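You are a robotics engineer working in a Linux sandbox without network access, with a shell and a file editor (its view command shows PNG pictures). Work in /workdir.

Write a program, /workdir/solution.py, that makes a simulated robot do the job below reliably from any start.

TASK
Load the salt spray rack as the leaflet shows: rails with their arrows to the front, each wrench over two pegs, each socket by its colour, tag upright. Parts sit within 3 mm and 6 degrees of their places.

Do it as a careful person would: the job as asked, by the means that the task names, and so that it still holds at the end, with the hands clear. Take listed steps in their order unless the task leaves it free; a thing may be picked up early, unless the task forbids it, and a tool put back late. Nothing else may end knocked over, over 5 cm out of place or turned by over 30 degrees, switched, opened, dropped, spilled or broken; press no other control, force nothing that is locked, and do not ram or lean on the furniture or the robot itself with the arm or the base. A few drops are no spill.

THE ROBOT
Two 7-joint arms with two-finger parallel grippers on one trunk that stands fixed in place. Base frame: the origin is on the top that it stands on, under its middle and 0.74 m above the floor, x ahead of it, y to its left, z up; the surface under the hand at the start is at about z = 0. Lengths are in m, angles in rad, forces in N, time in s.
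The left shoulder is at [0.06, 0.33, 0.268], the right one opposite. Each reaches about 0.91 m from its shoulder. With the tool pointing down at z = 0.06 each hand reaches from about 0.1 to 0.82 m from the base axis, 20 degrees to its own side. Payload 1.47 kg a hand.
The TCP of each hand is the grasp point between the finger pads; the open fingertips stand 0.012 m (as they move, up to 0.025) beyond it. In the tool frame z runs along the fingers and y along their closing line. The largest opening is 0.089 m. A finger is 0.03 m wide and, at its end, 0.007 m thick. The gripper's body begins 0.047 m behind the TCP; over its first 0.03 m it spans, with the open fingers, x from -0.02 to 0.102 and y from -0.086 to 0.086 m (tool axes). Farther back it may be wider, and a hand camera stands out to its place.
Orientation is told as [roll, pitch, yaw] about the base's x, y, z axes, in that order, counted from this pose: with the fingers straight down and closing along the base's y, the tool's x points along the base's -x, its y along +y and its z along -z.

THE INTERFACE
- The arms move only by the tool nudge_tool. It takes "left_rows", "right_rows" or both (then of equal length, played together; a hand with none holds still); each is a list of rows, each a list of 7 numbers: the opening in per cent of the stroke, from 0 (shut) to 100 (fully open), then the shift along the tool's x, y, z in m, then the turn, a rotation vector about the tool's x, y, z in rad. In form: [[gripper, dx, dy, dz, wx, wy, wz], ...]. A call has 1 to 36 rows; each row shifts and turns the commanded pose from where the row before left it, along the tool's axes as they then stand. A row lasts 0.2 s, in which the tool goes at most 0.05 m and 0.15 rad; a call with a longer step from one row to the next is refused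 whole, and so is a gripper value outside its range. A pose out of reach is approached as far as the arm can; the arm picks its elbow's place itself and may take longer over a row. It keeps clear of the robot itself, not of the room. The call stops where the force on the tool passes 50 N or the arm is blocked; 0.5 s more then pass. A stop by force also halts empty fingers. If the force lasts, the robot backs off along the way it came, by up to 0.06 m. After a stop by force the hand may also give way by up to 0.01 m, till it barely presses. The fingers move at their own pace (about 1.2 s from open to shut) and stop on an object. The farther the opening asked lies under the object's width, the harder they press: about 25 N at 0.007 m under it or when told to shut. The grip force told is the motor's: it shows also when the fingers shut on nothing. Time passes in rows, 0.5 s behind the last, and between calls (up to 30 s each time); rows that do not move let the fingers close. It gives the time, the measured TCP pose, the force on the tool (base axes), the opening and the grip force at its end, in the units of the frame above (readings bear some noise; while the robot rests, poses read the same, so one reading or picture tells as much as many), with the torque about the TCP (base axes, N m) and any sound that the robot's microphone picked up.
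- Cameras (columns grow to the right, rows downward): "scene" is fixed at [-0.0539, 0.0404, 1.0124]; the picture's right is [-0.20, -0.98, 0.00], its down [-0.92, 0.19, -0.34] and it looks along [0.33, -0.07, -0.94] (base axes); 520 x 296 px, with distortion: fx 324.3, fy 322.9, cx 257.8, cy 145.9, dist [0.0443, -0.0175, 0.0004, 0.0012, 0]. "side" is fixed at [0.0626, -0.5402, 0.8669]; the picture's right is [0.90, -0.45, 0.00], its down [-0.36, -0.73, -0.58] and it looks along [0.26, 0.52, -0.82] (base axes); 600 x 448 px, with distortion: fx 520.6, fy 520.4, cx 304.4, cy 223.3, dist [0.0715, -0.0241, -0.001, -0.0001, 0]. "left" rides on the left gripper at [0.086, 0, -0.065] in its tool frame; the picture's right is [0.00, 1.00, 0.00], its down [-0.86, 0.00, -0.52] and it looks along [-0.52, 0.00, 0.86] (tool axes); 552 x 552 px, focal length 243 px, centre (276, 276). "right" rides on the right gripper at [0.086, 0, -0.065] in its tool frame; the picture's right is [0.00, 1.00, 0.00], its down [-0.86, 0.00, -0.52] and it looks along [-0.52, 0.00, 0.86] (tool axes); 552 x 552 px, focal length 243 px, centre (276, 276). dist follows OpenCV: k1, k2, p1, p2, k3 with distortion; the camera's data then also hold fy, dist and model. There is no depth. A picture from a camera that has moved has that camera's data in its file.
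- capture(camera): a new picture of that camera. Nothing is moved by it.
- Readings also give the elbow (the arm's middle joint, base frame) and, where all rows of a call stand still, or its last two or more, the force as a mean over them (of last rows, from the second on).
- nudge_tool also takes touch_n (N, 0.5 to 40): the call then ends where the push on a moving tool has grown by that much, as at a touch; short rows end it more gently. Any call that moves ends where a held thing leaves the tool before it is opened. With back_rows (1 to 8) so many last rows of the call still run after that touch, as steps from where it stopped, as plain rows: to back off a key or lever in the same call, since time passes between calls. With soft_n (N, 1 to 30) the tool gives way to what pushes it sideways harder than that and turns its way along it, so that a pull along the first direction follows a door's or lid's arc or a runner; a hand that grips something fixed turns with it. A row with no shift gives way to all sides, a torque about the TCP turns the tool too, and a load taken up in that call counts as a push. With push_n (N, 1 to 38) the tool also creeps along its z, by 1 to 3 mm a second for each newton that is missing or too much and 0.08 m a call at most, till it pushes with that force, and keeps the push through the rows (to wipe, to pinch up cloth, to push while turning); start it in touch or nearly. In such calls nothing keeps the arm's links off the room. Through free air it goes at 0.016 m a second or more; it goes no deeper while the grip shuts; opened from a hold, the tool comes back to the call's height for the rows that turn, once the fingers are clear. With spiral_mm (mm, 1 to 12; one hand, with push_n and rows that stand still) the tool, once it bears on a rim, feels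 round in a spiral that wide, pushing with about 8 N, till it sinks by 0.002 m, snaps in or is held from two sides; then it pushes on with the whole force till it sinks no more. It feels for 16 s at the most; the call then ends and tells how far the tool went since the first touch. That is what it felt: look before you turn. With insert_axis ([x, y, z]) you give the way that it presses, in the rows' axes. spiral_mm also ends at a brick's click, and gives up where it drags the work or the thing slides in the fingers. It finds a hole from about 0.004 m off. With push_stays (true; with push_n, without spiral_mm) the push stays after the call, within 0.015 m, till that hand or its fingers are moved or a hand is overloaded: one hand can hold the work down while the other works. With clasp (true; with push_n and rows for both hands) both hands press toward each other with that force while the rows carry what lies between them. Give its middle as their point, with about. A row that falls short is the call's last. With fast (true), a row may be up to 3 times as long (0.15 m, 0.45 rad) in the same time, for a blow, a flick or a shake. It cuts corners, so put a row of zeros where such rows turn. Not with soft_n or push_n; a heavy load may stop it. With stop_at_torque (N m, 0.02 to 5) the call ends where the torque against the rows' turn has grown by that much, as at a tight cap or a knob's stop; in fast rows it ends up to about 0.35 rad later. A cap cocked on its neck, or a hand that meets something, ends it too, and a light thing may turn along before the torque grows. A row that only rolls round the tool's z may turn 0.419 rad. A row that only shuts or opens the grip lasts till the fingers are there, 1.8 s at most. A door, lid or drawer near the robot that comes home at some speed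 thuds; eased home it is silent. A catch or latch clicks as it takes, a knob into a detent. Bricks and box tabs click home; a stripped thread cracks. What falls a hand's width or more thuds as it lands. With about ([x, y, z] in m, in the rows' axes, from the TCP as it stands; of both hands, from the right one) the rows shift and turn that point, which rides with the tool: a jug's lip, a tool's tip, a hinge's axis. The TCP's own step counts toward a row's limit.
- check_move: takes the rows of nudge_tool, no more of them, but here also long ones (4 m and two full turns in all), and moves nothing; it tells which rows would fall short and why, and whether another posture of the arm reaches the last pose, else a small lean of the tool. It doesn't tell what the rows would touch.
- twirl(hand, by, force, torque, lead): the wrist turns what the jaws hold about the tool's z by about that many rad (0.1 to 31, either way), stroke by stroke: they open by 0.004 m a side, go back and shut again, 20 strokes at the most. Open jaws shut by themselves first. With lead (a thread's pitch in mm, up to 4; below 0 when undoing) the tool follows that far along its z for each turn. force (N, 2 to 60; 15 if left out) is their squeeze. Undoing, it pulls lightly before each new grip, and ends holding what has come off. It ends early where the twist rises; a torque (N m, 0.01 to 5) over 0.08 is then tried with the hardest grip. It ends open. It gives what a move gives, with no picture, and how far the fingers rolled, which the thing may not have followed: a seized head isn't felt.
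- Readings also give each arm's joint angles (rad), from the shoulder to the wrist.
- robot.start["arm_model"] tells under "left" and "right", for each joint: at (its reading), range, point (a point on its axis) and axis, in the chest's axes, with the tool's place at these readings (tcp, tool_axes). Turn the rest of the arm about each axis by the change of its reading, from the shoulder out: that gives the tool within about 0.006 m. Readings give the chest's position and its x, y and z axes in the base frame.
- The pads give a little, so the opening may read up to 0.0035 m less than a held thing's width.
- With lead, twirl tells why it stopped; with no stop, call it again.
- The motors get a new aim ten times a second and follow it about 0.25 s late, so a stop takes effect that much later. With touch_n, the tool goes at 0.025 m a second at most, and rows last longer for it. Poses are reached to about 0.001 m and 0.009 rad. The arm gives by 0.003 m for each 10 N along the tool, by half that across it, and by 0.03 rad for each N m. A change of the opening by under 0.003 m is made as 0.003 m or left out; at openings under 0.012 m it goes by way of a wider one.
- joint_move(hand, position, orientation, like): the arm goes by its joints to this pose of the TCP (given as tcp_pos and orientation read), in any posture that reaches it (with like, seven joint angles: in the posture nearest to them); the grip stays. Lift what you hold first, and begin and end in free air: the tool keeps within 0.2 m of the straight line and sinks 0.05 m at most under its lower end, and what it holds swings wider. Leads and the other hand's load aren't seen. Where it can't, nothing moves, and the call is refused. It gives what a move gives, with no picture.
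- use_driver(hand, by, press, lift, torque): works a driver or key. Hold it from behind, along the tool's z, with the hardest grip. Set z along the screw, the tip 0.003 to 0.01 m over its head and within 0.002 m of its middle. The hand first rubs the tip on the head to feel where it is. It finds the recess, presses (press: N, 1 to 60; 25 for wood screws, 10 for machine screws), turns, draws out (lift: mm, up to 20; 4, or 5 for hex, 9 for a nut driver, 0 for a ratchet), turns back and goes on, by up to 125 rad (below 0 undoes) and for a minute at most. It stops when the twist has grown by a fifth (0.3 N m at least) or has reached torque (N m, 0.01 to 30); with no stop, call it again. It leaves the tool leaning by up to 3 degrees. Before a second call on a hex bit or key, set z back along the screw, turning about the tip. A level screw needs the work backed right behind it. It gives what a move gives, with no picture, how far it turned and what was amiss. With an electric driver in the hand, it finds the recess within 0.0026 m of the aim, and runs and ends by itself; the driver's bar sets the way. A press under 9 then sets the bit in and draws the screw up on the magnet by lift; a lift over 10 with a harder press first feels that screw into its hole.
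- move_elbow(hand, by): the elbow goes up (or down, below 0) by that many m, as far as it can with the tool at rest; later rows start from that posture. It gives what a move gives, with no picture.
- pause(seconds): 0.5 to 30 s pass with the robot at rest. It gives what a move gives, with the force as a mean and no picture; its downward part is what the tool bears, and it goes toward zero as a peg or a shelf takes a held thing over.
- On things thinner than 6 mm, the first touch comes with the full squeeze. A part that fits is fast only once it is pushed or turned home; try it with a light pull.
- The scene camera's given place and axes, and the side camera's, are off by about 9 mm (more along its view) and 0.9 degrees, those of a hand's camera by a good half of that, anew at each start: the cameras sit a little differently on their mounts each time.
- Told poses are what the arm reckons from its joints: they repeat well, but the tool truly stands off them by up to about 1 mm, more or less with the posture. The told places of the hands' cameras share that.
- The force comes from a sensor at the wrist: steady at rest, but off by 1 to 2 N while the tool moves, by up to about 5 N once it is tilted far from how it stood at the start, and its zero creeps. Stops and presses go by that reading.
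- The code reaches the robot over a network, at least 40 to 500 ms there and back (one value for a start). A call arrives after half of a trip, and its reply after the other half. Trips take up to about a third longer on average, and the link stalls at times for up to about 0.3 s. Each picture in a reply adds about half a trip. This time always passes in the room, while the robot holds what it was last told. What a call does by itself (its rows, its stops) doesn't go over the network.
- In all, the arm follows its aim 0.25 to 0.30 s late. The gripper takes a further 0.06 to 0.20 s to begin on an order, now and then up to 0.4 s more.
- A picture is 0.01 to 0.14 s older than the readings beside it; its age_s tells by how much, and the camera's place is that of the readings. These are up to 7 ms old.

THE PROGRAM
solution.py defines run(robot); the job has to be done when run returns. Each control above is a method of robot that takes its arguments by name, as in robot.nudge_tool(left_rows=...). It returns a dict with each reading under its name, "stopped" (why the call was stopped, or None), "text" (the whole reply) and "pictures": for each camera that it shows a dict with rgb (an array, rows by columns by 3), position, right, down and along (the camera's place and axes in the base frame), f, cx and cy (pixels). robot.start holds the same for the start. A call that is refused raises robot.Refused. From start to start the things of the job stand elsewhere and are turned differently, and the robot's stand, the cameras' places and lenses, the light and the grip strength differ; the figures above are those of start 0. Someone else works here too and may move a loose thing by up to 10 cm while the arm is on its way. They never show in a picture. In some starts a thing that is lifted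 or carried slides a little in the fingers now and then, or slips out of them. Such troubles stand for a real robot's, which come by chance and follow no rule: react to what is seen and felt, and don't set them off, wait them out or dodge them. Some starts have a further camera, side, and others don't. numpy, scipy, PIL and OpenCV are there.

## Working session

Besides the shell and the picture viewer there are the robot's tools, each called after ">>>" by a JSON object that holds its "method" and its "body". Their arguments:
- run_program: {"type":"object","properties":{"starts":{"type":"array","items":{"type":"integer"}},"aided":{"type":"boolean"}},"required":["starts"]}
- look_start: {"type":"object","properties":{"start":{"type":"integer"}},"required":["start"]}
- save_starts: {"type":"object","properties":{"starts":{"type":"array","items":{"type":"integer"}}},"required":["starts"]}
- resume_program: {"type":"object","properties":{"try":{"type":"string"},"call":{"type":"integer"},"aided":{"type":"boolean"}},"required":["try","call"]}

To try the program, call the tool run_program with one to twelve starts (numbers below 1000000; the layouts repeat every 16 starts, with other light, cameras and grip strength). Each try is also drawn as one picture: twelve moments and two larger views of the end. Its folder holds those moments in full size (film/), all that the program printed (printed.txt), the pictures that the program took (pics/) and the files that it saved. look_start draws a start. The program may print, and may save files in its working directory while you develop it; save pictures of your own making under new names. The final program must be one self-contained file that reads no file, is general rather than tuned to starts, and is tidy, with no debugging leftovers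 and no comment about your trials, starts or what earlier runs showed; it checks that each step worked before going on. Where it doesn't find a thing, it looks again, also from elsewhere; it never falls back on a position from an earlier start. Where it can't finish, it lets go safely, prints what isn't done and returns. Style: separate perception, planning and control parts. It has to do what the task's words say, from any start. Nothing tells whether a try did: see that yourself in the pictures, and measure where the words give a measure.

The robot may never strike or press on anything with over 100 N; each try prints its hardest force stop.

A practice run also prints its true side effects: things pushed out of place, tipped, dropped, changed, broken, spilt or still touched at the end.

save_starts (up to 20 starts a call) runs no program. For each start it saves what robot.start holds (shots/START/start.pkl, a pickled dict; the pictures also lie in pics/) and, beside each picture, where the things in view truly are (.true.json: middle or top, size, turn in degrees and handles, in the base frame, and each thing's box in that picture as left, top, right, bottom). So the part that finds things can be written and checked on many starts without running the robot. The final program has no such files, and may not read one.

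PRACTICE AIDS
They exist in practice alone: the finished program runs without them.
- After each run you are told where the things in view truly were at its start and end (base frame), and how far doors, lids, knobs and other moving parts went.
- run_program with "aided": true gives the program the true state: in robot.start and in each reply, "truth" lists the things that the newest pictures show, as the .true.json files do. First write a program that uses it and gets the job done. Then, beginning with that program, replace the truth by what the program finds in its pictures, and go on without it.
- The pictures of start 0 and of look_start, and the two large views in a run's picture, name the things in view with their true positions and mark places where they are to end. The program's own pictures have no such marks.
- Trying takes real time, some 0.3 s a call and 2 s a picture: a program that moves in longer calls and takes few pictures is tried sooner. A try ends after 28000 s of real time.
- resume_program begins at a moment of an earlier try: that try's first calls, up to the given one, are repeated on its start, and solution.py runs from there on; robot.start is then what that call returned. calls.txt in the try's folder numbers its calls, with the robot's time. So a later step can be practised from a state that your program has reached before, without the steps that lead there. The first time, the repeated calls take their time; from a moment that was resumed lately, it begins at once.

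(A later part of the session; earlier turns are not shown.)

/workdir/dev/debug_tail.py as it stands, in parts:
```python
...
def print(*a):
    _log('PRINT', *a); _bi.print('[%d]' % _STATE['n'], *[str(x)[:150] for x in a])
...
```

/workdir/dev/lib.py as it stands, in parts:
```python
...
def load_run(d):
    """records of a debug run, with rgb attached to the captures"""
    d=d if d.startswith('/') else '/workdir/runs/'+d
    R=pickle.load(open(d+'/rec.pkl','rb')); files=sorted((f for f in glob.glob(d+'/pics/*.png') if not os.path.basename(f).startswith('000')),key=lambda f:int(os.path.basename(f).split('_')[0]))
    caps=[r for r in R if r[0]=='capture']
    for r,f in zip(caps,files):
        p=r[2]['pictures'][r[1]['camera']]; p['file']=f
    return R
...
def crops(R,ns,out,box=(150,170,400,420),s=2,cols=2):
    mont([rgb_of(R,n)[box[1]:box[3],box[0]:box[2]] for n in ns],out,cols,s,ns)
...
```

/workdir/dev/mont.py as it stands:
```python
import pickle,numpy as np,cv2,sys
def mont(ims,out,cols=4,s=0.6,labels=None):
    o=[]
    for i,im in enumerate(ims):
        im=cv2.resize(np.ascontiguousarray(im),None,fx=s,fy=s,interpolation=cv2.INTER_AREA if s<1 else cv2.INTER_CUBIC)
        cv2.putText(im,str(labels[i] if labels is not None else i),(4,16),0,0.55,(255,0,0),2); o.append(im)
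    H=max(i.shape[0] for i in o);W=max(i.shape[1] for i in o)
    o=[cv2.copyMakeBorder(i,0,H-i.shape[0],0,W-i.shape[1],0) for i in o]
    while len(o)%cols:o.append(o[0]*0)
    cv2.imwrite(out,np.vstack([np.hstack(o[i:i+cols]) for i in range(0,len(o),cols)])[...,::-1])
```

```bash
cd /workdir && cat src/60_arm.py src/70_job.py
```

```text
# ======================================================================================
# Control 1: one arm
# ======================================================================================

class Trouble(Exception):
    """Something has not worked out; the step is to be tried anew."""


class Arm:
    def __init__(self, robot, side):
        self.robot, self.side, self.reach, self.camera = robot, side, Reach(side), Camera()
        self.opening = STROKE           # as asked; it is 0 while the hand holds a part
        self.read(robot.start)

    def read(self, reply, aim=None):
        """Takes the readings from a reply, and gives the reason why its call was stopped, if any.

        Rows go on from the pose that was last aimed at, which the measured one only comes near to.
        """
        position, orientation, self.gap, self.joints = (
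            np.array(reply[f'{self.side}_{name}']) for name in ('tcp_pos', 'orientation', 'finger_gap', 'joint angles'))
        self.tool = pose(position, Rotation.from_euler('xyz', orientation).as_matrix() @ DOWN)
        reached = aim is not None and not reply.get('stopped') and distance(aim, self.tool) < 8 * MM
        self.aim = between(aim, self.tool, 0.25) if reached else self.tool
        return reply.get('stopped')

    @property
    def holds(self):
        return self.opening == 0 and self.gap > 1.2 * MM

    def row(self, here, there):
        step = inverse(here) @ there
        return [float(value) for value in (100 * min(self.opening / STROKE, 1), *step[:3, 3], *rotvec(step))]

    def nudge(self, stations, **guards):
        rows = [*map(self.row, [self.aim, *stations], stations)]
        return self.read(self.robot.nudge_tool(**{f'{self.side}_rows': rows}, **guards), stations[-1])

    def try_path(self, path, stride=0.045, **guards):
        """Moves the tool through the poses, and gives the reason if it was stopped on the way."""
        stations = []
        for here, there in zip([self.aim, *path], path):
            count = int(max(distance(here, there) / stride, angle_of(inverse(here) @ there) / 0.135)) + 1
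            stations += [between(here, there, (k + 1) / count) for k in range(count)]
        stations += [stations[-1]] * 2
        for first in range(0, len(stations), 36):
            stopped = self.nudge(stations[first:first + 36], **guards)
            if self.opening == 0 and not self.holds:
                raise Trouble(f'the part has slipped out of the {self.side} hand')
            if stopped:
                return stopped

    def follow(self, path, stride=0.045, **guards):
        if stopped := self.try_path(path, stride, **guards):
            raise Trouble(f'the {self.side} hand was stopped: {stopped}')

    def rise(self, height, stride):
        self.follow([raised(self.aim, height)], stride)

    def open_to(self, opening):
        self.opening = opening
        self.nudge([self.aim])

    def can_follow(self, path):
        stations = [self.aim, *path[::len(path) // 30 + 1], path[-1]]
        try:
            reply = self.robot.check_move(**{f'{self.side}_rows': [*map(self.row, stations, stations[1:])]})
        except self.robot.Refused:
            return True
        return 'fall short' not in reply['text']

    @property
    def askew(self):
        """Whether the elbow has wandered far out of the upright plane through shoulder and hand."""
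        return abs(self.joints[2]) > 0.9 or abs(self.joints[4]) > 0.9

    def straighten(self, position, twist):
        """Goes through free air to a pose with the tool upright, and puts the elbow up in its plane."""
        _, azimuth = self.reach.polar(position)
        like = [-self.reach.sign * azimuth, -0.4, 0, 2.1, 0, 1.45, self.reach.sign * twist]
        try:
            self.read(self.robot.joint_move(hand=self.side, position=[*map(float, position)], like=[*map(float, like)],
                                            orientation=[0, 0, float(wrap(azimuth + np.pi + twist))]))
        except self.robot.Refused:
            self.follow(self.reach.arc(self.aim, self.reach.tool(position, azimuth, twist)))

    def look(self):
        picture = self.robot.capture(camera=self.side)['pictures'][self.side]
        return View(picture, self.camera, self.tool, self.gap)


# ======================================================================================
# Control 2: the job
# ======================================================================================

# Where each hand waits (x, y, z, twist), and from where it surveys the table (x, y, yaw in degrees).
PARKS = {'left': (0.30, 0.54, 0.35, -2.2), 'right': (0.32, -0.52, 0.36, 2.2)}
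SURVEYS = {'left': ((0.36, -0.12, 15), (0.42, 0.16, 45), (0.38, 0.32, 90), (0.32, 0.40, 180), (0.28, 0.08, 180),
                    (0.13, 0.08, 150)),
           'right': ((0.38, -0.36, -80), (0.32, -0.28, 180))}
TRIES = 8


class Job:
    def __init__(self, robot):
        self.arms = [Arm(robot, 'left'), Arm(robot, 'right')]
        self.arm = self.arms[0]         # the one at work; the other one is parked
        self.scene = Scene()
        self.hold = None                # the part in its hand

    # ---- getting about

    def travel(self, tool):
        arm, hold = self.arm, self.hold
        planner = Planner(self.scene, hold and hold.part)
        arm.follow(planner.route(arm.reach, arm.aim, tool, max(arm.gap, arm.opening), hold and hold.pose))

    def park(self):
        *position, twist = PARKS[self.arm.side]
        self.travel(self.arm.reach.tool(position, self.arm.reach.polar(position)[1], twist))

    def use(self, arm):
        if arm is not self.arm:
            self.park()
            self.arm = arm

    def straighten(self):
        reach = self.arm.reach
        azimuth, twist, _ = reach.posture(self.arm.tool)
        azimuth, twist = reach.sign * np.clip(reach.sign * azimuth, -0.9, 0.3), np.clip(twist, -2, 2)
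        position = reach.point(0.36, azimuth, 0.35)
        self.travel(reach.tool(position, azimuth, twist))
        self.arm.straighten(position, twist)

    # ---- looking

    def look_at(self, spot, heights, twists):
        views, planner = [], Planner(self.scene)
        for height, twist in zip(heights, twists):
            if (tool := planner.vantage(self.arm.reach, spot, height, twist)) is not None:
                self.travel(tool)
                views.append(self.arm.look())
        return views

    def survey(self, arm, shift=(0, 0)):
        self.use(arm)
        arm.opening, views = STROKE, []
        for x, y, yaw in SURVEYS[arm.side]:
            self.travel(tool_pose((x + shift[0], y + shift[1], 0.31), yaw * DEG))
            views.append(arm.look())
        return views

    def begin(self):
        """Raises both hands, calibrates their cameras on the rack and finds all things."""
        left, right = self.arms
        for arm in (right, left):
            radius, azimuth = arm.reach.polar(arm.tool[:3, 3])
            arm.follow([pose(arm.reach.point(min(radius, 0.42), azimuth, 0.36), arm.tool)])
        right.straighten(np.array(PARKS['right'][:3]), PARKS['right'][3])
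        left.straighten(np.array([0.36, 0.1, 0.36]), -2.2)
        scene = self.scene
        for shift in ((0, 0), (0.03, -0.03), (0, 0.04)):
            views = self.survey(left, shift)
            scene.find_rack(views)
            if scene.rack.lost:
                continue
            views += self.look_at(scene.rack.middle, (0.15, 0.19, 0.15), (1.75, 0, -1.9))
            views += self.survey(right, shift)
            views += self.look_at(scene.rack.middle, (0.15, 0.19, 0.15), (-1.9, 0, 1.75))
            calibrate([scene.rack], views, (12, 8, 5, 3, 2, 2))
            if all(credit(scene.rack, [view]) > FOUND for view in views if view.shows(scene.rack.skin).mean() > 0.5):
                scene.search(scene.furniture, views)
                scene.search(scene.parts, views)
                return
        raise Trouble('the rack was not found')

    def find(self, thing):
        """Searches for a lost thing: around its last place first, and then all over the table."""
        def lost():
            return [other for other in (self.scene.rack, *self.scene.parts) if other.lost]

        if thing.pose[2, 3] > -1:
            spot = thing.middle
            if self.arm.reach.polar(spot)[0] > 0.62:
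                self.use(min(self.arms, key=lambda arm: arm.reach.polar(spot)[0]))
            self.arm.opening = STROKE
            twist = np.clip(self.arm.reach.posture(self.arm.tool)[1], -1.9, 1.9)
            views = self.look_at(spot, (0.19, 0.19, 0.19), np.linspace(1, -1, 3) * np.copysign(1.9, twist))
            if views:
                self.scene.search(lost(), views, around(spot, 0.22), fallen=True)
        if thing.lost:
            views = [view for arm in sorted(self.arms, key=lambda arm: arm is not self.arm) for view in self.survey(arm)]
            self.scene.search(lost(), views, fallen=True)
        if thing.lost:
            raise Trouble(f'the {thing.kind.name} was not found')

    # ---- one part

    def plan(self, step, parts):
        hands = [(arm.reach, arm.tool, 0.4 * (arm is not self.arm)) for arm in self.arms]
        moves = [move for part in parts if (move := Planner(self.scene, part).plan(self.scene.goal(step), hands))]
        if not moves:
            raise Trouble(f'no way was found to take the {step.name} to its place')
        return min(moves, key=lambda move: move.cost + 10 * (not move.final))

    def feasible(self, move, planner):
        """Asks the robot whether its arm can go the whole way. If not, the pose in question is barred."""
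        arm, grasp = self.arm, move.grasp
        pick, place = raised(move.pick, HOVER), raised(move.place, HOVER)
        for second_go in (False, True):
            if second_go or (arm.askew and distance(arm.tool, pick) > 0.02):
                self.straighten()
            there = [*planner.route(arm.reach, arm.aim, pick, grasp.gap), move.pick, move.pick]
            onward = [*planner.route(arm.reach, pick, place, grasp.width, inverse(grasp.tool)), move.place]
            if arm.can_follow(there + onward):
                return True
        arm.reach.barred.append(move.place if arm.can_follow(there) else move.pick)
        return False

    def approach(self, step):
        """Brings a hand over one of the step's parts, and gives the move as planned on a look from there."""
        scene, looked = self.scene, False
        for _ in range(10):
            parts = [part for part in scene.of_kind(step.kind) if part not in scene.rack.mates]
            for thing in (scene.rack, *parts):
                if thing.lost:
                    self.find(thing)
                    return None
            move = self.plan(step, [move.part] if looked else parts)
            hover = raised(move.pick, HOVER)
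            if looked and distance(self.arm.tool, hover) < 0.012 and angle_of(inverse(hover) @ self.arm.tool) < 0.3:
                return move
            self.use(next(arm for arm in self.arms if arm.reach is move.reach))
            if looked := self.feasible(move, Planner(scene, move.part)):
                self.arm.opening = move.grasp.gap
                self.travel(hover)
                view = self.arm.look()
                scene.review(move.part, view)
                if not move.part.lost:
                    move.part.read_features([view], scene.others(move.part))
        raise Trouble(f'the {step.name} could not be approached')

    def pick(self, move):
        """Comes down on the part with a last look, takes it and lifts it."""
        arm, part, scene = self.arm, move.part, self.scene
        if abs(arm.opening - move.grasp.gap) > MM:
            arm.open_to(move.grasp.gap)
        expected = move.pick
        arm.follow([raised(expected, HOVER * 0.9), raised(expected, 0.03)], 0.005, touch_n=6)
        scene.check(part, [arm.look()])
        if part.lost or distance(move.pick, expected) > 5 * MM:
            raise Trouble(f'the {part.kind.name} is no longer where it was')
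        pick = pose(move.pick[:3, 3], expected)
        arm.follow([raised(pick, 0.027), raised(pick, 5 * MM)], 0.005, touch_n=6)
        if arm.try_path([pick], 0.0015, touch_n=4):
            arm.rise(0.5 * MM, 0.002)
        arm.open_to(0)
        if arm.holds and -4 * MM < arm.gap - move.grasp.width < 2.5 * MM:
            view, closing = arm.look(), arm.tool[:3, 1]
            centred = shifted(part.pose, closing * (closing @ (arm.tool[:3, 3] - pick[:3, 3])))
            score, place = part.match(centred, [view], part.slack / 4, (3, 2), scene.others(part))
            if score > GONE:
                part.mates, part.pose = [], place
                self.hold = Hold(part, view)
                arm.rise(0.02, 0.007)
                return arm.rise(HOVER - 0.02, 0.025)
        arm.open_to(min(max(move.grasp.gap, arm.gap + 8 * MM), STROKE))
        part.lost = True
        raise Trouble(f'the fingers did not close on the {part.kind.name}')

    def line_up(self, move, step, height):
        """Brings the held part to that height over its goal, as the hand's camera sees the two."""
        arm, hold, scene = self.arm, self.hold, self.scene
        turned = inverse(scene.goal(step)) @ move.goal
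        for _ in range(4):
            view = arm.look()
            if not hold.update(view):
                raise Trouble(f'the {hold.part.kind.name} is not as it was in the hand')
            if move.final:
                scene.check_rack(view)
                if scene.rack.lost:
                    raise Trouble('the rack is no longer where it was')
                move.goal = scene.goal(step) @ turned
            ready = raised(hold.tool_for(move.goal), height)
            if distance(arm.tool, ready) < 3 * MM and angle_of(inverse(ready) @ arm.tool) < 2 * DEG:
                return
            arm.follow([raised(ready, max(0, arm.aim[2, 3] - ready[2, 3])), ready], 0.005, touch_n=6)

    def lower(self, tool, height):
        """Lowers the held part from that height until it bears, and gives how far over the pose that was."""
        self.arm.try_path([raised(tool, height), raised(tool, -4 * MM)], 0.0015, touch_n=4)
        return self.arm.tool[2, 3] - tool[2, 3]

    def put(self, move, step):
        """Sets the held part on its goal. Where it meets a rim, it is tried along the camera's line of sight."""
        arm, hold = self.arm, self.hold
        depth = step.depth if move.final else 0
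        self.travel(raised(hold.tool_for(move.goal), HOVER))
        for aside in (0, 1.5, -1.5, 3, -3):
            self.line_up(move, step, depth + 7 * MM)
            seat = shifted(hold.tool_for(move.goal), aside * MM * unit(np.cross(arm.tool[:3, 1], Z)))
            left = self.lower(seat, depth + 5 * MM)
            if not move.final or left < depth - 2.5 * MM:
                if move.final and left > 3 * MM:
                    arm.try_path([seat], 0.001, touch_n=9)
                return
            arm.rise(depth + 7 * MM - left, 0.004)
        raise Trouble(f'the {step.name} did not go onto its place')

    def let_go(self, gap):
        """Opens the hand and lifts it off the part."""
        arm, part = self.arm, self.hold.part
        part.pose, self.hold = arm.tool @ self.hold.pose, None
        arm.open_to(gap)
        arm.rise(0.03, 0.008)

    def confirm(self, move):
        """Looks whether the part has stayed where it was put."""
        arm, part, scene = self.arm, move.part, self.scene
        arm.opening = STROKE
        arm.rise(HOVER - 0.03, 0.025)
        view = arm.look()
        part.pose, part.slack = move.goal, RESTING
        if move.final:
            scene.rack.mates.append(part)
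            scene.check_rack(view)
        scene.check(part, [view], SEATED if move.final else RESTING)

    def do(self, step):
        if move := self.approach(step):
            self.pick(move)
            self.put(move, step)
            self.let_go(move.grasp.gap)
            self.confirm(move)

    def recover(self):
        """Puts a part that the hand still holds back where it came from, and lifts the hand clear."""
        arm, hold = self.arm, self.hold
        if hold:
            with suppress(Trouble):
                if arm.holds:
                    arm.rise(0.03, 0.007)
                    self.travel(raised(hold.tool_for(hold.origin), HOVER))
                    arm.follow([raised(hold.tool_for(hold.origin), 0.02)], 0.005, touch_n=6)
            with suppress(Trouble):
                if arm.holds:
                    self.lower(raised(arm.aim, -arm.aim[2, 3]), arm.aim[2, 3])
            hold.part.lost = True
            with suppress(Trouble):
                self.let_go(hold.gap + 9 * MM)
        arm.try_path([raised(arm.aim, max(0.01, 0.14 - arm.aim[2, 3]))], 0.015)

    def inspect(self):
        """Looks the loaded rack over from three sides."""
        scene = self.scene
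        views = self.look_at(scene.rack.middle, (0.2, 0.2, 0.2), (1.9, 0, -1.9))
        scene.check(scene.rack, views)
        for part in scene.parts:
            scene.check(part, views, SEATED)

    def load(self):
        tries, inspected = dict.fromkeys(STEPS, 0), False
        while (steps := self.scene.steps_left()) or not inspected:
            try:
                if steps:
                    step, inspected = steps[0], False
                    tries[step] += 1
                    if tries[step] > TRIES:
                        return
                    self.do(step)
                else:
                    inspected = True
                    self.inspect()
            except Trouble as trouble:
                print(f'Trying again: {trouble}.')
                self.recover()


def run(robot):
    job = Job(robot)
    try:
        job.begin()
        job.load()
        job.park()
    except (Trouble, robot.Refused) as trouble:
        print(f'Stopped: {trouble}.')
        job.recover()
    steps = job.scene.steps_left()
    print('Not done: ' + ', '.join(step.name for step in steps) if steps else 'The rack is loaded.')
```

```bash
cd /workdir && cat dev/lib.py dev/debug_tail.py dev/replay.py dev/t4.py dev/sc.py dev/pl.py dev/ed.py; ls runs runs/013_start4 | head -60; ls runs/013_start4/pics | wc -l
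```

```text
import sys,pickle,glob,time,os; sys.path.insert(0,'/workdir/dev')
for _f in sorted(glob.glob('/workdir/src/*.py')): exec(compile(open(_f).read(),_f,'exec'))
from mont import mont
np.set_printoptions(precision=3,suppress=True,linewidth=170)
SURVEYS=sorted(glob.glob('/workdir/runs/01[01]_*/V.pkl'),key=lambda f:int(f.split('start')[1].split('/')[0])%16)
def truth_of(V):
    T={}
    for p in V:
        for t in p['truth'] or []: T[(t['name'],tuple(t['centre']))]=t
    return list(T.values())
def true_pose(t):
    z=0
    if 'wrench' in t['name'] and 'ring' in t['name']: z=0.0165
    if t['name']=='batch tag': z=0.006
    return flat_pose(*t['centre'][:2],z,t['yaw']*DEG)
def load(f):
    V=pickle.load(open(f,'rb')); cams={'left':Camera(),'right':Camera()}
    views=[View(p,cams[p['side']],p['tool'],p['gap']) for p in V]
    for v,p in zip(views,V): v.rgb=p['rgb']; v.tag=p['tag']; v.side=p['side']
    return views,cams,truth_of(V)
def overlay(view,bodies,z=2,box=None,blockers=None,mask=False):
    im=np.clip(view.rgb if hasattr(view,'rgb') else view.image,0,255).astype('u1').copy()
    if mask: im[view.free==0]=im[view.free==0]//2+(0,0,100)
    im=cv2.resize(im,None,fx=z,fy=z,interpolation=cv2.INTER_CUBIC); U=[]
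    for b in bodies:
        m=Match(b,view,2,[o for o in (blockers if blockers is not None else bodies) if o is not b])
        if not m.size: continue
        uv=(view.project(m.points)+.5)*z-.5; U.append(uv)
        s=(m.strength*np.exp(-0.5*(m.offsets/0.9)**2)).max(1)
        for u,g in zip(uv,s): cv2.circle(im,(int(u[0]*16),int(u[1]*16)),12,(0,255,0) if g>0.4 else (255,0,255),-1,cv2.LINE_AA,4)
    if box=='auto' and U:
        U=np.vstack(U); a=np.maximum(U.min(0)-25,0).astype(int); b=(U.max(0)+25).astype(int); return im[a[1]:b[1],a[0]:b[0]]
    if box is not None and box!='auto': return im[box[1]*z:box[3]*z,box[0]*z:box[2]*z]
    return im
def v6(T): return np.r_[T[:3,3]/MM,rotvec(T)/DEG].round(2)
def loadcal(f):
    views,cams,T=load(f); c,b=pickle.load(open('/workdir/dev/cal.pkl','rb'))[f]
    for k in cams: cams[k].correction=c[k]
    for v in views: v.mask_hand()
    return views,cams,T,b
def load_run(d):
    """records of a debug run, with rgb attached to the captures"""
    d=d if d.startswith('/') else '/workdir/runs/'+d
    R=pickle.load(open(d+'/rec.pkl','rb')); files=sorted((f for f in glob.glob(d+'/pics/*.png') if not os.path.basename(f).startswith('000')),key=lambda f:int(os.path.basename(f).split('_')[0]))
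    caps=[r for r in R if r[0]=='capture']
    for r,f in zip(caps,files):
        p=r[2]['pictures'][r[1]['camera']]; p['file']=f
    return R
def rgb_of(R,n):
    p=R[n][2]['pictures'][R[n][1]['camera']]
    if 'rgb' not in p: p['rgb']=cv2.imread(p['file'])[...,::-1].copy()
    return p['rgb']
def crops(R,ns,out,box=(150,170,400,420),s=2,cols=2):
    mont([rgb_of(R,n)[box[1]:box[3],box[0]:box[2]] for n in ns],out,cols,s,ns)
_RUNS={}
def load_case(name):
    C=pickle.load(open('/workdir/dev/cases/%s.pkl'%name,'rb'))
    if C['run'] not in _RUNS: _RUNS[C['run']]=load_run(C['run'])
    R=_RUNS[C['run']]; S=Scene(); T=[S.rack,S.tag_holder]+S.furniture+S.parts
    for t,p,l,m in zip(T,C['poses'],C['lost'],C['mates']): t.pose,t.lost,t.mates=p,l,[T[k] for k in m]
    cams={k:Camera(c,list(t)) for k,(c,t) in C['cams'].items()}; views=[]
    for n,side,tool,gap in C['views']:
        rgb=rgb_of(R,n); v=View(R[n][2]['pictures'][side],cams[side],tool,gap); v.rgb=rgb; v.n=n; views.append(v)
    return S,views,C['area']


# ---------------- DEBUG TAIL ----------------
import pickle as _pickle, time as _time, traceback as _tb, builtins as _bi
np.set_printoptions(precision=2, suppress=True, linewidth=200)
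_LOG = []; _REC = []; _STATE = {'t': 0.0, 'truth': {}, 'n': 0}
def _log(*a):
    line = '[%d %.1f] ' % (_STATE['n'], _STATE['t']) + ' '.join(str(x) for x in a); _LOG.append(line)
    if _STATE.get('echo'): _bi.print(line)
def print(*a):
    _log('PRINT', *a); _bi.print('[%d]' % _STATE['n'], *[str(x)[:150] for x in a])
def _v6(T): return np.r_[T[:3, 3] / MM, rotvec(T) / DEG].round(2)
def _d6(a, b, c=(0, 0, 0)): return np.r_[(apply(b, c) - apply(a, c)) / MM, rotvec(b[:3, :3] @ a[:3, :3].T) / DEG].round(2)
class _Robot:
    def __init__(s, r): s.r, s.start, s.Refused = r, r.start, r.Refused; _REC.append(('start', {}, s.strip(r.start)))
    def strip(s, rep):
        rep = dict(rep); rep['pictures'] = {k: {a: b for a, b in v.items() if a != 'rgb'} for k, v in (rep.get('pictures') or {}).items()}; return rep
    def __getattr__(s, name):
        def call(**kw):
            _STATE['n'] += 1
            try: rep = getattr(s.r, name)(**kw)
            except s.Refused as e:
                _log('REFUSED', name, e); _REC.append((name, kw, str(e))); raise
            _REC.append((name, kw, s.strip(rep))); _STATE['t'] = rep.get('time_s', _STATE['t'])
            if rep.get('stopped') and 'as was asked' not in rep['stopped']: _log('STOPPED', name, rep['stopped'], [(k, rep[k]) for k in rep if 'wrist_' in k and (k.split('_')[0] + '_rows') in kw])
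            if name == 'check_move' and 'fall short' in rep['text']: _log('CHECK', rep['text'][:400])
            return rep
        return call
def _wrap(cls, name, after=None, before=None):
    f = getattr(cls, name)
    def g(*a, **k):
        b = before(*a, **k) if before else None
        r = f(*a, **k)
        if after: after(r, b, *a, **k)
        return r
    setattr(cls, name, g)
_wrap(Thing, 'match', lambda r, b, s, place, views, slack, reaches, bl, axes=None: len(views) == 1 and _STATE.get('quiet') != 1 and _log('   match', s.kind.name, '%.2f' % r[0], len(reaches), _d6(place, r[1], s.shape.middle) if axes is None else ('tool', _d6(inverse(axes) @ place, inverse(axes) @ r[1], s.shape.middle))))
def _q(v):
    _STATE['quiet'] = v
_wrap(Scene, 'search', lambda r, b, s, things, *a, **k: (_q(0), _log('search', [(t.kind.name, 'LOST' if t.lost else _v6(t.pose).round().tolist()) for t in things])), lambda *a, **k: _q(1))
_wrap(Job, 'plan', lambda m, b, s, step, parts: _log('plan', step.name, m.reach.sign, 'final' if m.final else 'RELAY', 'cost %.2f gap %.0f' % (m.cost, m.grasp.gap / MM), 'lean %.0f/%.0f' % tuple(angle_between(x[:3, 2], -Z) / DEG for x in (m.pick, m.place)), 'tw %.1f/%.1f' % tuple(m.reach.posture(x)[1] for x in (m.pick, m.place)), m.pick[:3, 3].round(3).tolist()))
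_wrap(Hold, '__init__', lambda r, b, s, part, view: _log('picked', part.kind.name, 'gap %.1f' % (s.gap / MM), _v6(s.pose)))
_wrap(Hold, 'update', lambda r, b, s, v: _log('   hold', r, _d6(b, s.pose, s.shape.middle), '%.2f' % (lambda m: m.support() / m.weight.sum())(Match(Body(s.shape, v.tool @ s.pose), v, 2))), lambda s, v: s.pose)
_wrap(Job, 'lower', lambda r, b, s, *a: _log('   lower left %.1f' % (r / MM)))
_wrap(Arm, 'try_path', lambda r, b, s, path, stride=0.045, **g: (stride < 0.0016 or r or distance(s.tool, path[-1]) > 0.003) and _log('   path', s.side, 'STOP' if r else '', 'err', _d6(path[-1], s.tool), 'gap %.1f' % (s.gap / MM)))
_wrap(Arm, 'straighten', lambda r, b, s, *a: _log('straighten', s.side, b, s.joints), lambda s, *a: s.joints)
def _off(s, part):
    return min((_d6(pose(), inverse(s.scene.rack.pose @ st.place) @ part.pose, part.shape.middle) for st in STEPS if st.kind is part.kind), key=lambda d: np.linalg.norm(d[:3]))
_wrap(Job, 'confirm', lambda r, b, s, m: _log('let go', m.part.kind.name, 'LOST' if m.part.lost else _off(s, m.part)))
_wrap(Job, 'inspect', lambda r, b, s: [_log('inspect', p.kind.name, 'LOST' if p.lost else _off(s, p)) for p in s.scene.parts])
_wrap(Job, 'begin', lambda r, b, s: _log('begin', [_v6(a.camera.correction) for a in s.arms], _v6(s.scene.rack.pose)))
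_run = run
def run(robot):
    t0 = _time.process_time()
    try: _run(_Robot(robot))
    except Exception:
        _log(_tb.format_exc()); _bi.print(_tb.format_exc()[-700:])
    finally:
        _log('cpu %.0f' % (_time.process_time() - t0))
        if not _STATE.get('replay'):
            open('log.txt', 'w').write('\n'.join(_LOG) + '\n'); _pickle.dump(_REC, open('rec.pkl', 'wb'))
"""replay.py run N : replays the run's own solution.py until call N, and pickles the state (scene, cameras) at each search"""
import sys,pickle,os,numpy as np,cv2,glob
sys.path.insert(0,'/workdir/dev')
from lib import load_run,rgb_of
def replay(d,stop):
    R=load_run(d); G={'__name__':'sol'}; exec(compile(open('/workdir/runs/%s/solution.py'%d).read(),'sol','exec'),G)
    class Done(BaseException): pass
    class Rob:
        class Refused(Exception): pass
        start=R[0][2]; n=0
        def __getattr__(s,name):
            def call(**kw):
                Rob.n+=1
                if Rob.n>stop or Rob.n>=len(R): raise Done
                assert R[Rob.n][0]==name,(Rob.n,name,R[Rob.n][0])
                if name=='capture': rgb_of(R,Rob.n)
                if isinstance(R[Rob.n][2],str): raise Rob.Refused(R[Rob.n][2])
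                return R[Rob.n][2]
            return call
    out=[]; f=G['Scene'].search; J=[]
    init=G['Job'].__init__
    def i2(s,r): init(s,r); J.append(s)
    G['Job'].__init__=i2
    look=G['Arm'].look
    def l2(s): v=look(s); v.n=Rob.n; v.side=s.side; return v
    G['Arm'].look=l2
    def search(s,things,views,area=G['TABLE'],fallen=False):
        T=[s.rack,s.tag_holder]+s.furniture+s.parts
        if fallen:
            out.append(dict(run=d,n=Rob.n,poses=[t.pose for t in T],lost=[t.lost for t in T],mates=[[T.index(m) for m in t.mates] for t in T],area=area,
              views=[(v.n,v.side,v.tool,v.gap) for v in views],cams={a.side:(a.camera.correction,list(a.camera.tints)) for a in J[0].arms}))
            pickle.dump(out[-1],open('/workdir/dev/cases/%s_%d.pkl'%(d,Rob.n),'wb'))
        return f(s,things,views,area,fallen)
    G['Scene'].search=search; G['_STATE']['replay']=1
    try: G['run'](Rob())
    except Done: pass
if __name__=='__main__': replay(sys.argv[1],int(sys.argv[2]))
from lib import *
import glob
names=sys.argv[1:] or sorted(os.path.basename(f)[:-4] for f in glob.glob('cases/0*.pkl'))
ims=[]
for name in names:
    S,views,area=load_case(name); lost=[p for p in (S.rack,*S.parts) if p.lost]; t=time.time(); S.search(lost,views,area,True); t=time.time()-t
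    for p in lost:
        if p.lost: print(name,p.kind.name,'LOST'); continue
        oth=S.others(p,*p.mates)
        print(name,'%.0fs'%t,p.kind.name,(p.middle/MM).round(),p.pose[:3,2].round(2),'F' if p.slack is FALLEN else 'R','%.2f'%credit(p,views,oth))
        ims+=[cv2.resize(o,None,fx=200/max(o.shape),fy=200/max(o.shape)) for v in views[:3] for o in [overlay(v,[p],3,'auto',oth)]]
mont(ims,'/workdir/v/a.png',9,1)
from lib import *
NAME={'rail':'peg rail','tag':'batch tag','tube':'collector tube','funnel':'fog funnel','instrument stand':'air pipe'}
def tname(k): return NAME.get(k.name) or k.name.replace(' wrench',' ring wrench').replace(' socket',' test socket')
out={}
for i in map(int,sys.argv[1:]):
    f=SURVEYS[i]; views,cams,T,bp=loadcal(f); t=time.time()
    S=Scene(); S.rack.pose=bp; S.rack.lost=False
    S.search(S.furniture,views); t1=time.time(); S.search(S.parts,views)
    s=''
    for th in S.furniture+S.parts:
        if th.lost: s+=' | LOST '+th.kind.name; continue
        c=th.middle; d=min([np.linalg.norm(c[:2]-t_['centre'][:2]) for t_ in T if t_['name']==tname(th.kind)]+[np.nan])
        s+=' | %s %.1f %.2f'%(th.kind.name[:2]+th.kind.name.split()[-1][:1],d*1000,credit(th,views,S.others(th)))
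    print(i,'%.0f+%.0fs'%(t1-t,time.time()-t1),s,flush=True)
    pickle.dump([th.pose for th in [S.rack,S.tag_holder]+S.furniture+S.parts],open('scene%d.pkl'%i,'wb'))
from lib import *
def scene_of(i):
    S=Scene()
    for th,p in zip([S.rack,S.tag_holder]+S.furniture+S.parts,pickle.load(open('/workdir/dev/scene%d.pkl'%i,'rb'))): th.pose=p; th.lost=False
    return S
if __name__=='__main__':
  for i in map(int,sys.argv[1:]):
    S=scene_of(i); R=[Reach('left'),Reach('right')]; now=[tool_pose((.3,.52,.33),np.pi/2),tool_pose((.32,-.52,.36),-np.pi/2)]; act=1; out=[]; t=time.time()
    while left:=S.steps_left():
        step=left[0]; hands=[(R[k],now[k],1.0*(k!=act)) for k in (0,1)]
        ms=[(m,P) for p in S.of_kind(step.kind) if p not in S.rack.mates for P in [Planner(S,p)] if (m:=P.plan(S.goal(step),hands))]
        if not ms: out.append('NO PLAN '+step.name); break
        m,P=min(ms,key=lambda e:e[0].cost); act=R.index(m.reach)
        r1=P.route(m.reach,now[act],raised(m.pick,HOVER),m.grasp.gap); r2=P.route(m.reach,raised(m.pick,HOVER),raised(m.place,HOVER),m.grasp.width,inverse(m.grasp.tool))
        mr=min(room(P.cloud,x,hand_boxes(m.grasp.gap)) for x in r1+r2); st=max(m.reach.strain(x) for x in r1+r2)
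        out.append('%s%s %s c%.1f l%.0f g%.0f r%.0f/%.0f tw%.1f/%.1f h%.2f/%.2f %.0f %.1f'%(step.name[:2]+step.name.split()[-1][0],'' if m.final else ' RELAY','LR'[act],m.cost,angle_between(m.pick[:3,2],-Z)/DEG,(m.grasp.gap-m.grasp.width)/MM,
           *[room(P.cloud,x,hand_boxes(m.grasp.gap))/MM for x in (m.pick,m.place)],m.reach.posture(m.pick)[1],m.reach.posture(m.place)[1],max(x[2,3] for x in r1[2:]),max(x[2,3] for x in r2),mr/MM,st)) 
        if not(m.cost>3 or mr<0.02 or st>2.5 or angle_between(m.pick[:3,2],-Z)>.1 or not m.final): out.pop()
        now[act]=raised(m.place,HOVER); m.part.mates=[]; m.part.pose=m.goal
    print(i,'%.0fs'%(time.time()-t),'\n    '.join(out),flush=True)
def sub(p,a,b,n=1):
    p='/workdir/'+p; s=open(p).read(); assert s.count(a)>=1,(p,a); open(p,'w').write(s.replace(a,b) if n==0 else s.replace(a,b,n))
def span(p,a,b,new):
    p='/workdir/'+p; s=open(p).read(); i=s.index(a); j=s.index(b,i+1) if b else len(s); open(p,'w').write(s[:i]+new+s[j:])
runs:
002_start1
003_start3
004_start3
006_start3
007_start3
008_start3
009_start0
010_start0
010_start10
010_start13
011_start17
011_start18
011_start19
011_start20
011_start21
011_start22
011_start23
011_start24
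011_start25
011_start27
011_start28
011_start30
012_start0
012_start1
012_start21
012_start3
013_start0
013_start2
013_start4
013_start5
013_start6
013_start7

runs/013_start4:
calls.txt
film
film.png
log.txt
pics
printed.txt
rec.pkl
solution.py
408
```

```bash
cd /workdir && cat runs/013_start4/printed.txt | head -40; ls runs/013_start4/pics | tail -30 | tr '\n' ' '; grep -n -A60 "plan tag" runs/013_start4/log.txt | cut -c1-170 | head -80
```

```text
[102] Trying again: the blue wrench did not go onto its place.
[146] Trying again: the blue wrench did not go onto its place.
[190] Trying again: the blue wrench did not go onto its place.
[404] Trying again: the tag did not go onto its place.
[435] Trying again: the tag was not found.
[461] Trying again: the tag was not found.
[487] Trying again: the tag was not found.
[513] Trying again: the tag was not found.
[539] Trying again: the tag was not found.
[565] Trying again: the tag was not found.
[591] Trying again: the tag was not found.
[593] Not done: tag, tube, funnel
612_left.json 612_left.png 615_left.json 615_left.png 618_right.json 618_right.png 620_right.json 620_right.png 624_left.json 624_left.png 626_left.json 626_left.png 628_left.json 628_left.png 631_left.json 631_left.png 633_left.json 633_left.png 635_left.json 635_left.png 637_left.json 637_left.png 640_left.json 640_left.png 642_left.json 642_left.png 645_right.json 645_right.png 647_right.json 647_right.png 313:[370 855.1] plan tag 1 final cost 0.86 gap 17 lean 1/0 tw -0.8/0.9 [0.489, 0.23, 0.053]
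314-[373 866.4] straighten left [-2.25  0.7   2.33  2.05 -0.49  1.6  -1.51] [-0.27 -0.4  -0.02  2.08 -0.01  1.46 -1.99]
315-[376 871.0]    match tag 0.67 3 [ 0.89  0.37 -0.43 -0.12  0.98 -0.07]
316:[376 871.0] plan tag 1 final cost 0.33 gap 17 lean 0/0 tw -0.8/0.9 [0.49, 0.231, 0.053]
317-[378 874.9]    match tag 0.71 3 [ 0.08  0.08 -0.34  0.22  0.   -0.17]
318-[380 879.8]    path left  err [-0.86 -0.31 -0.16  0.01  0.09 -0.17] gap 16.3
319-[382 881.4]    match tag 0.37 2 [-0.07 -0.43  0.   -0.    0.   -0.21]
320-[382 881.4] picked tag gap 4.0 [  0.36   0.08  46.38  -0.32 179.86   0.36]
321-[386 888.9]    hold True [-0.   -0.31 -0.    0.   -0.   -0.01] 0.77
322-[386 888.9]    match rack 0.78 3 [ 0.82 -0.35 -0.32  0.04 -0.01 -0.07]
323-[388 893.6]    hold True [-0.    0.19 -0.    0.   -0.    0.03] 0.79
324-[388 893.6]    match rack 0.71 3 [-0.15 -0.25 -0.52 -0.07 -0.08 -0.01]
325-[389 897.0]    path left STOP err [ 0.77 -0.47 15.77 -0.06 -0.31  0.15] gap 4.0
326-[389 897.0]    lower left 11.8
327-[391 898.6]    hold True [-0.    0.05 -0.    0.   -0.    0.03] 0.75
328-[391 898.6]    match rack 0.70 3 [-0.36  0.21 -0.29 -0.04 -0.04 -0.03]
329-[392 901.8]    path left STOP err [-0.62  0.03 16.03  0.08  0.19  0.1 ] gap 4.0
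330-[392 901.8]    lower left 12.0
331-[394 903.4]    hold True [-0.    0.16 -0.    0.   -0.    0.02] 0.78
332-[394 903.4]    match rack 0.71 3 [ 0.33 -0.39 -0.39 -0.07 -0.09  0.04]
333-[395 906.6]    path left STOP err [ 0.7  -0.45 16.02  0.11  0.24  0.03] gap 4.0
334-[395 906.6]    lower left 12.0
335-[397 908.2]    hold True [-0.   -0.46 -0.    0.   -0.    0.01] 0.80
336-[397 908.2]    match rack 0.70 3 [-0.05  0.18 -0.31 -0.04 -0.12  0.02]
337-[398 911.5]    path left STOP err [-0.33 -0.22 16.07 -0.1  -0.15 -0.46] gap 4.0
338-[398 911.5]    lower left 12.1
339-[400 913.1]    hold True [-0.    0.12 -0.    0.   -0.    0.03] 0.77
340-[400 913.1]    match rack 0.73 3 [-0.09  0.06 -0.41 -0.08 -0.1   0.03]
341-[402 915.3]    hold True [-0.    0.23 -0.    0.   -0.    0.02] 0.77
342-[402 915.3]    match rack 0.68 3 [ 0.   -0.14 -0.43 -0.04 -0.07 -0.06]
343-[403 918.5]    path left STOP err [ 0.23  0.2  15.71  0.02 -0.19  0.08] gap 4.0
344-[403 918.5]    lower left 11.7
345-[404 920.1] PRINT Trying again: the tag did not go onto its place.
346-[408 933.5]    path left STOP err [-1.06  0.14 55.9  -0.11  0.23 -0.02] gap 4.0
347-[408 933.5]    lower left 51.9
348-[417 953.2] search [('tag', 'LOST')]
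349-[435 996.7] search [('tag', 'LOST')]
350-[435 996.7] PRINT Trying again: the tag was not found.
351-[443 1030.8] search [('tag', 'LOST')]
352-[461 1074.4] search [('tag', 'LOST')]
353-[461 1074.4] PRINT Trying again: the tag was not found.
354-[469 1106.3] search [('tag', 'LOST')]
355-[487 1149.5] search [('tag', 'LOST')]
356-[487 1149.5] PRINT Trying again: the tag was not found.
357-[495 1183.5] search [('tag', 'LOST')]
358-[513 1226.6] search [('tag', 'LOST')]
359-[513 1226.6] PRINT Trying again: the tag was not found.
360-[521 1258.3] search [('tag', 'LOST')]
361-[539 1300.2] search [('tag', 'LOST')]
362-[539 1300.2] PRINT Trying again: the tag was not found.
363-[547 1331.5] search [('tag', 'LOST')]
364-[565 1374.0] search [('tag', 'LOST')]
365-[565 1374.0] PRINT Trying again: the tag was not found.
366-[573 1408.0] search [('tag', 'LOST')]
367-[591 1450.3] search [('tag', 'LOST')]
368-[591 1450.3] PRINT Trying again: the tag was not found.
369-[593 1467.5] PRINT Not done: tag, tube, funnel
370-[593 1467.5] cpu 245
```

View /workdir/runs/013_start4/film.png

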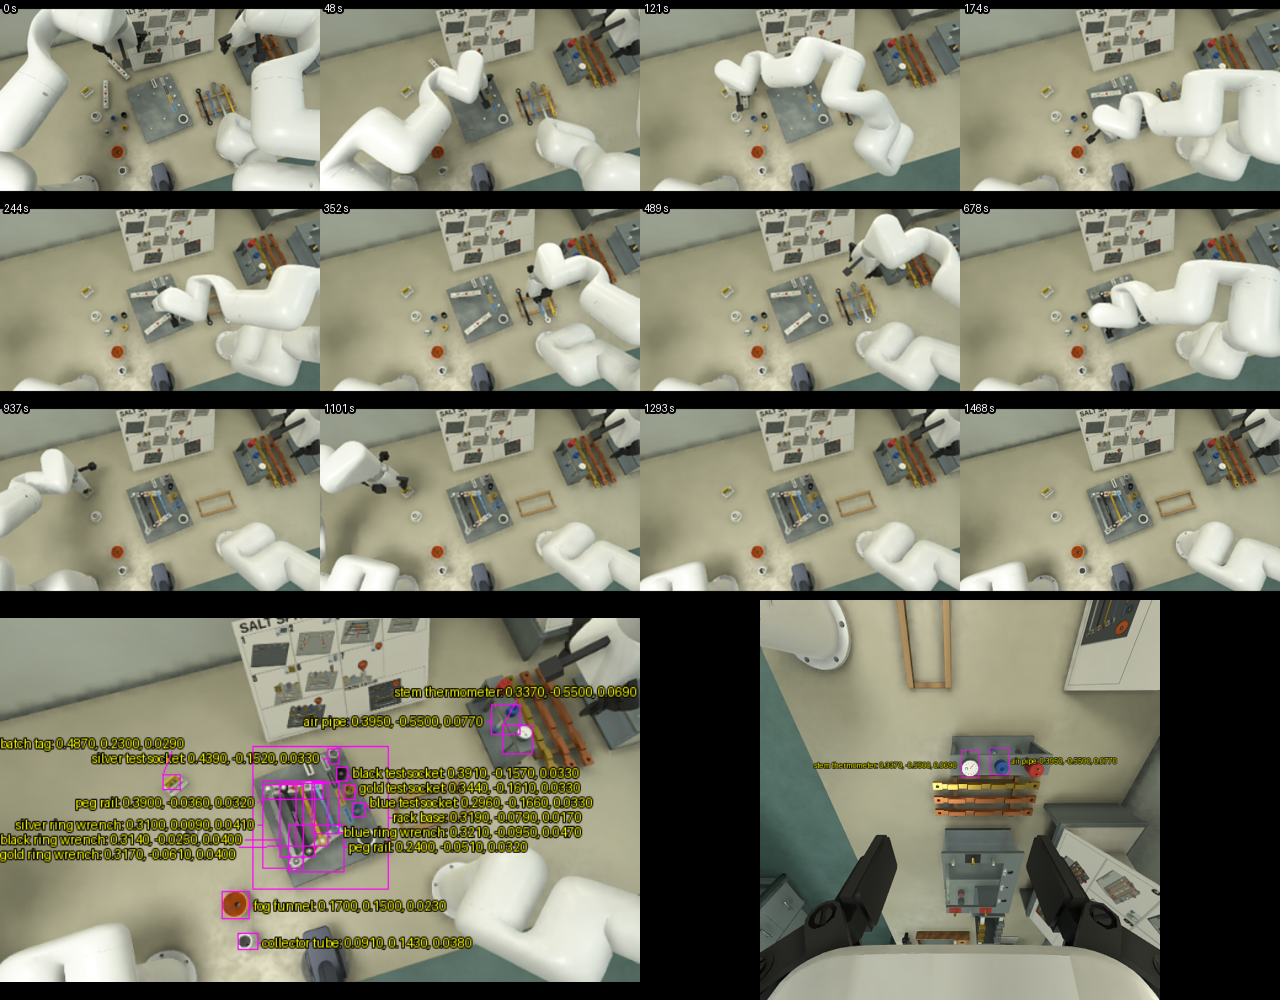

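```bash
cd /workdir/dev && cat > a.py <<'E'
from lib import *
R=load_run('013_start4')
crops(R,[376,378,382,388,391,402],'/workdir/v/a.png',box=(176,190,376,400),s=2.5,cols=3)
for n in (389,392,395,398,403): print(n,R[n][2]['left_wrist_force'],R[n][2]['left_wrist_torque'],R[n][2]['left_tcp_pos'])
E
OMP_NUM_THREADS=1 python3 a.py
```

```text
389 [0.6, 0.2, 0.5] [-0.03, 0.05, 0.0] [0.4341, -0.0881, 0.0718]
392 [0.3, -0.3, 0.3] [0.05, 0.03, 0.0] [0.4309, -0.0876, 0.0722]
395 [0.1, 0.2, 0.4] [-0.03, 0.02, 0.0] [0.4355, -0.0879, 0.0722]
398 [0.1, -0.3, 0.2] [0.02, 0.03, 0.0] [0.43, -0.0884, 0.0724]
403 [0.1, 0.2, -0.1] [-0.02, 0.01, 0.01] [0.4365, -0.0872, 0.0718]
```

View /workdir/v/a.png

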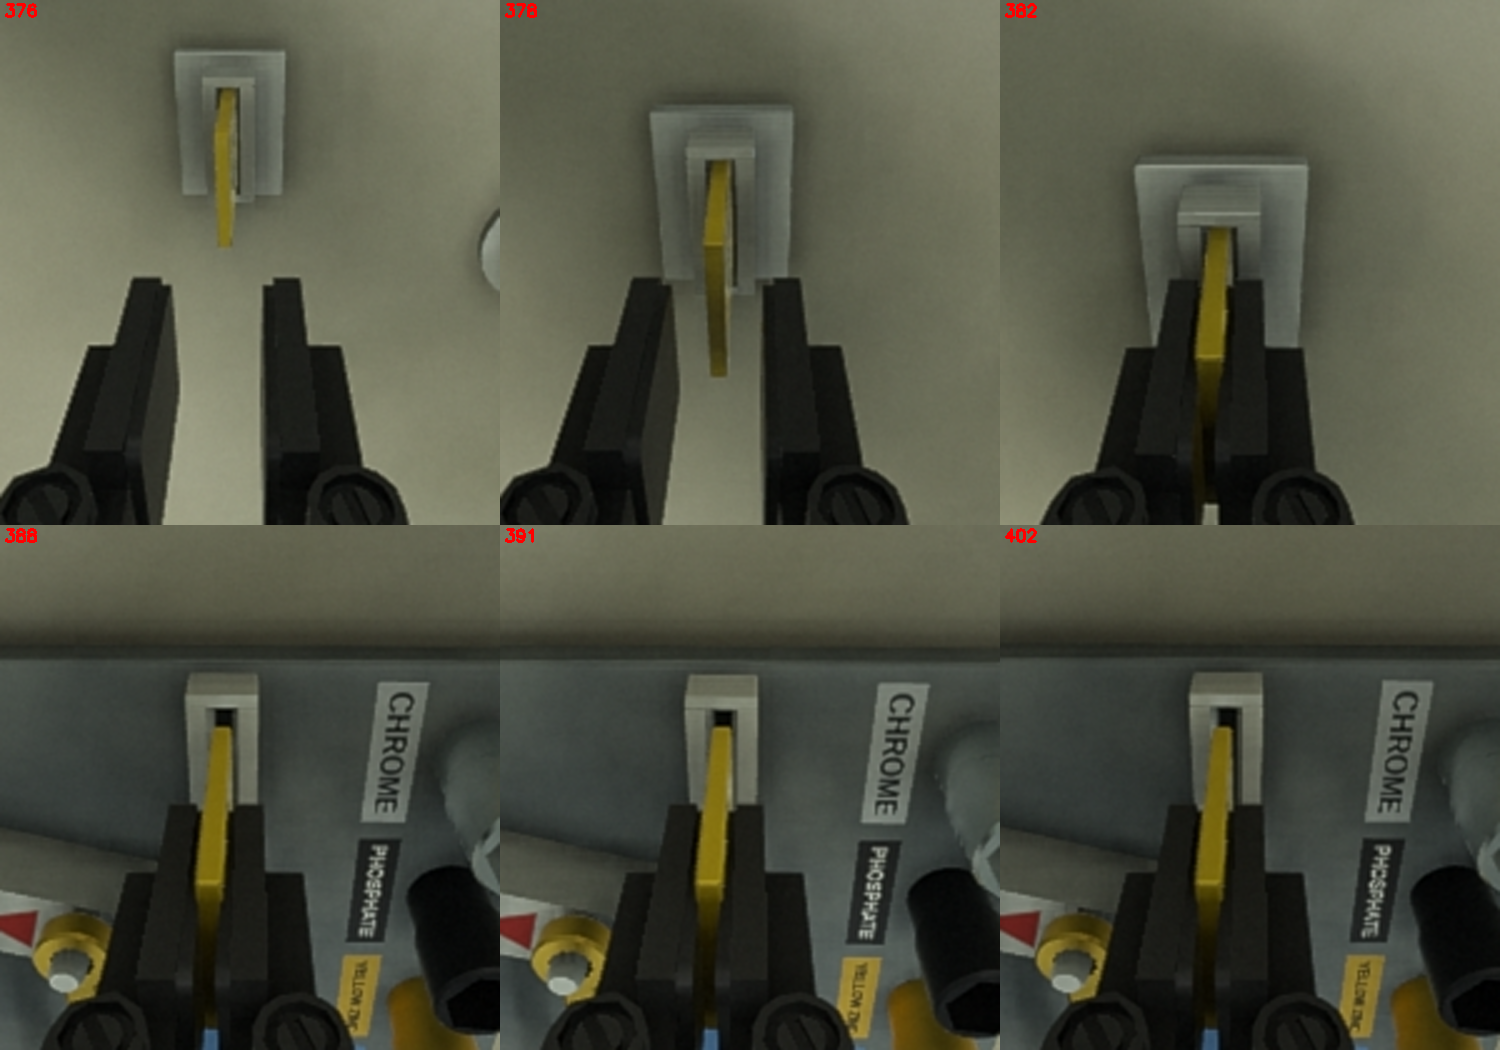

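```bash
cd /workdir && sed -n 386,392p runs/013_start4/calls.txt | cut -c1-260; cat > solution.py <<'E'
def run(robot):
    print(robot.start['left_tcp_pos'])
    r = robot.nudge_tool(left_rows=[[0,0,0,0,0,0,0]]*4, push_n=8, spiral_mm=4)
    print(r['text'][:900])
    robot.capture(camera='left')
E
cat dev/cmd.py
```

```text
386 889.1 s capture
387 893.6 s nudge_tool
388 893.9 s capture
389 897.0 s nudge_tool
390 898.6 s nudge_tool
391 898.8 s capture
392 901.8 s nudge_tool
from lib import *
R=load_run(sys.argv[1]); a,b=int(sys.argv[2]),int(sys.argv[3])
def tool(r,s): return pose(r[s+'_tcp_pos'],Rotation.from_euler('xyz',r[s+'_orientation']).as_matrix()@DOWN)
C={s:tool(R[a-1][2],s) for s in ('left','right')}; last=dict(C)
for n in range(a,b):
    name,kw,r=R[n]
    if name!='nudge_tool': continue
    for s in C:
        if s+'_rows' in kw:
            M=last[s]
            for row in kw[s+'_rows']:
                st=pose(row[1:4],turn(row[4:])); C[s]=C[s]@st; M=M@st
            T=tool(r,s); d=lambda A:np.r_[(T[:3,3]-A[:3,3])/MM,rotvec(T[:3,:3]@A[:3,:3].T)/DEG].round(2)
            print(n,len(kw[s+'_rows']),'chain',d(C[s]),'reset',d(M),'stop' if r['stopped'] else ''); last[s]=T
```

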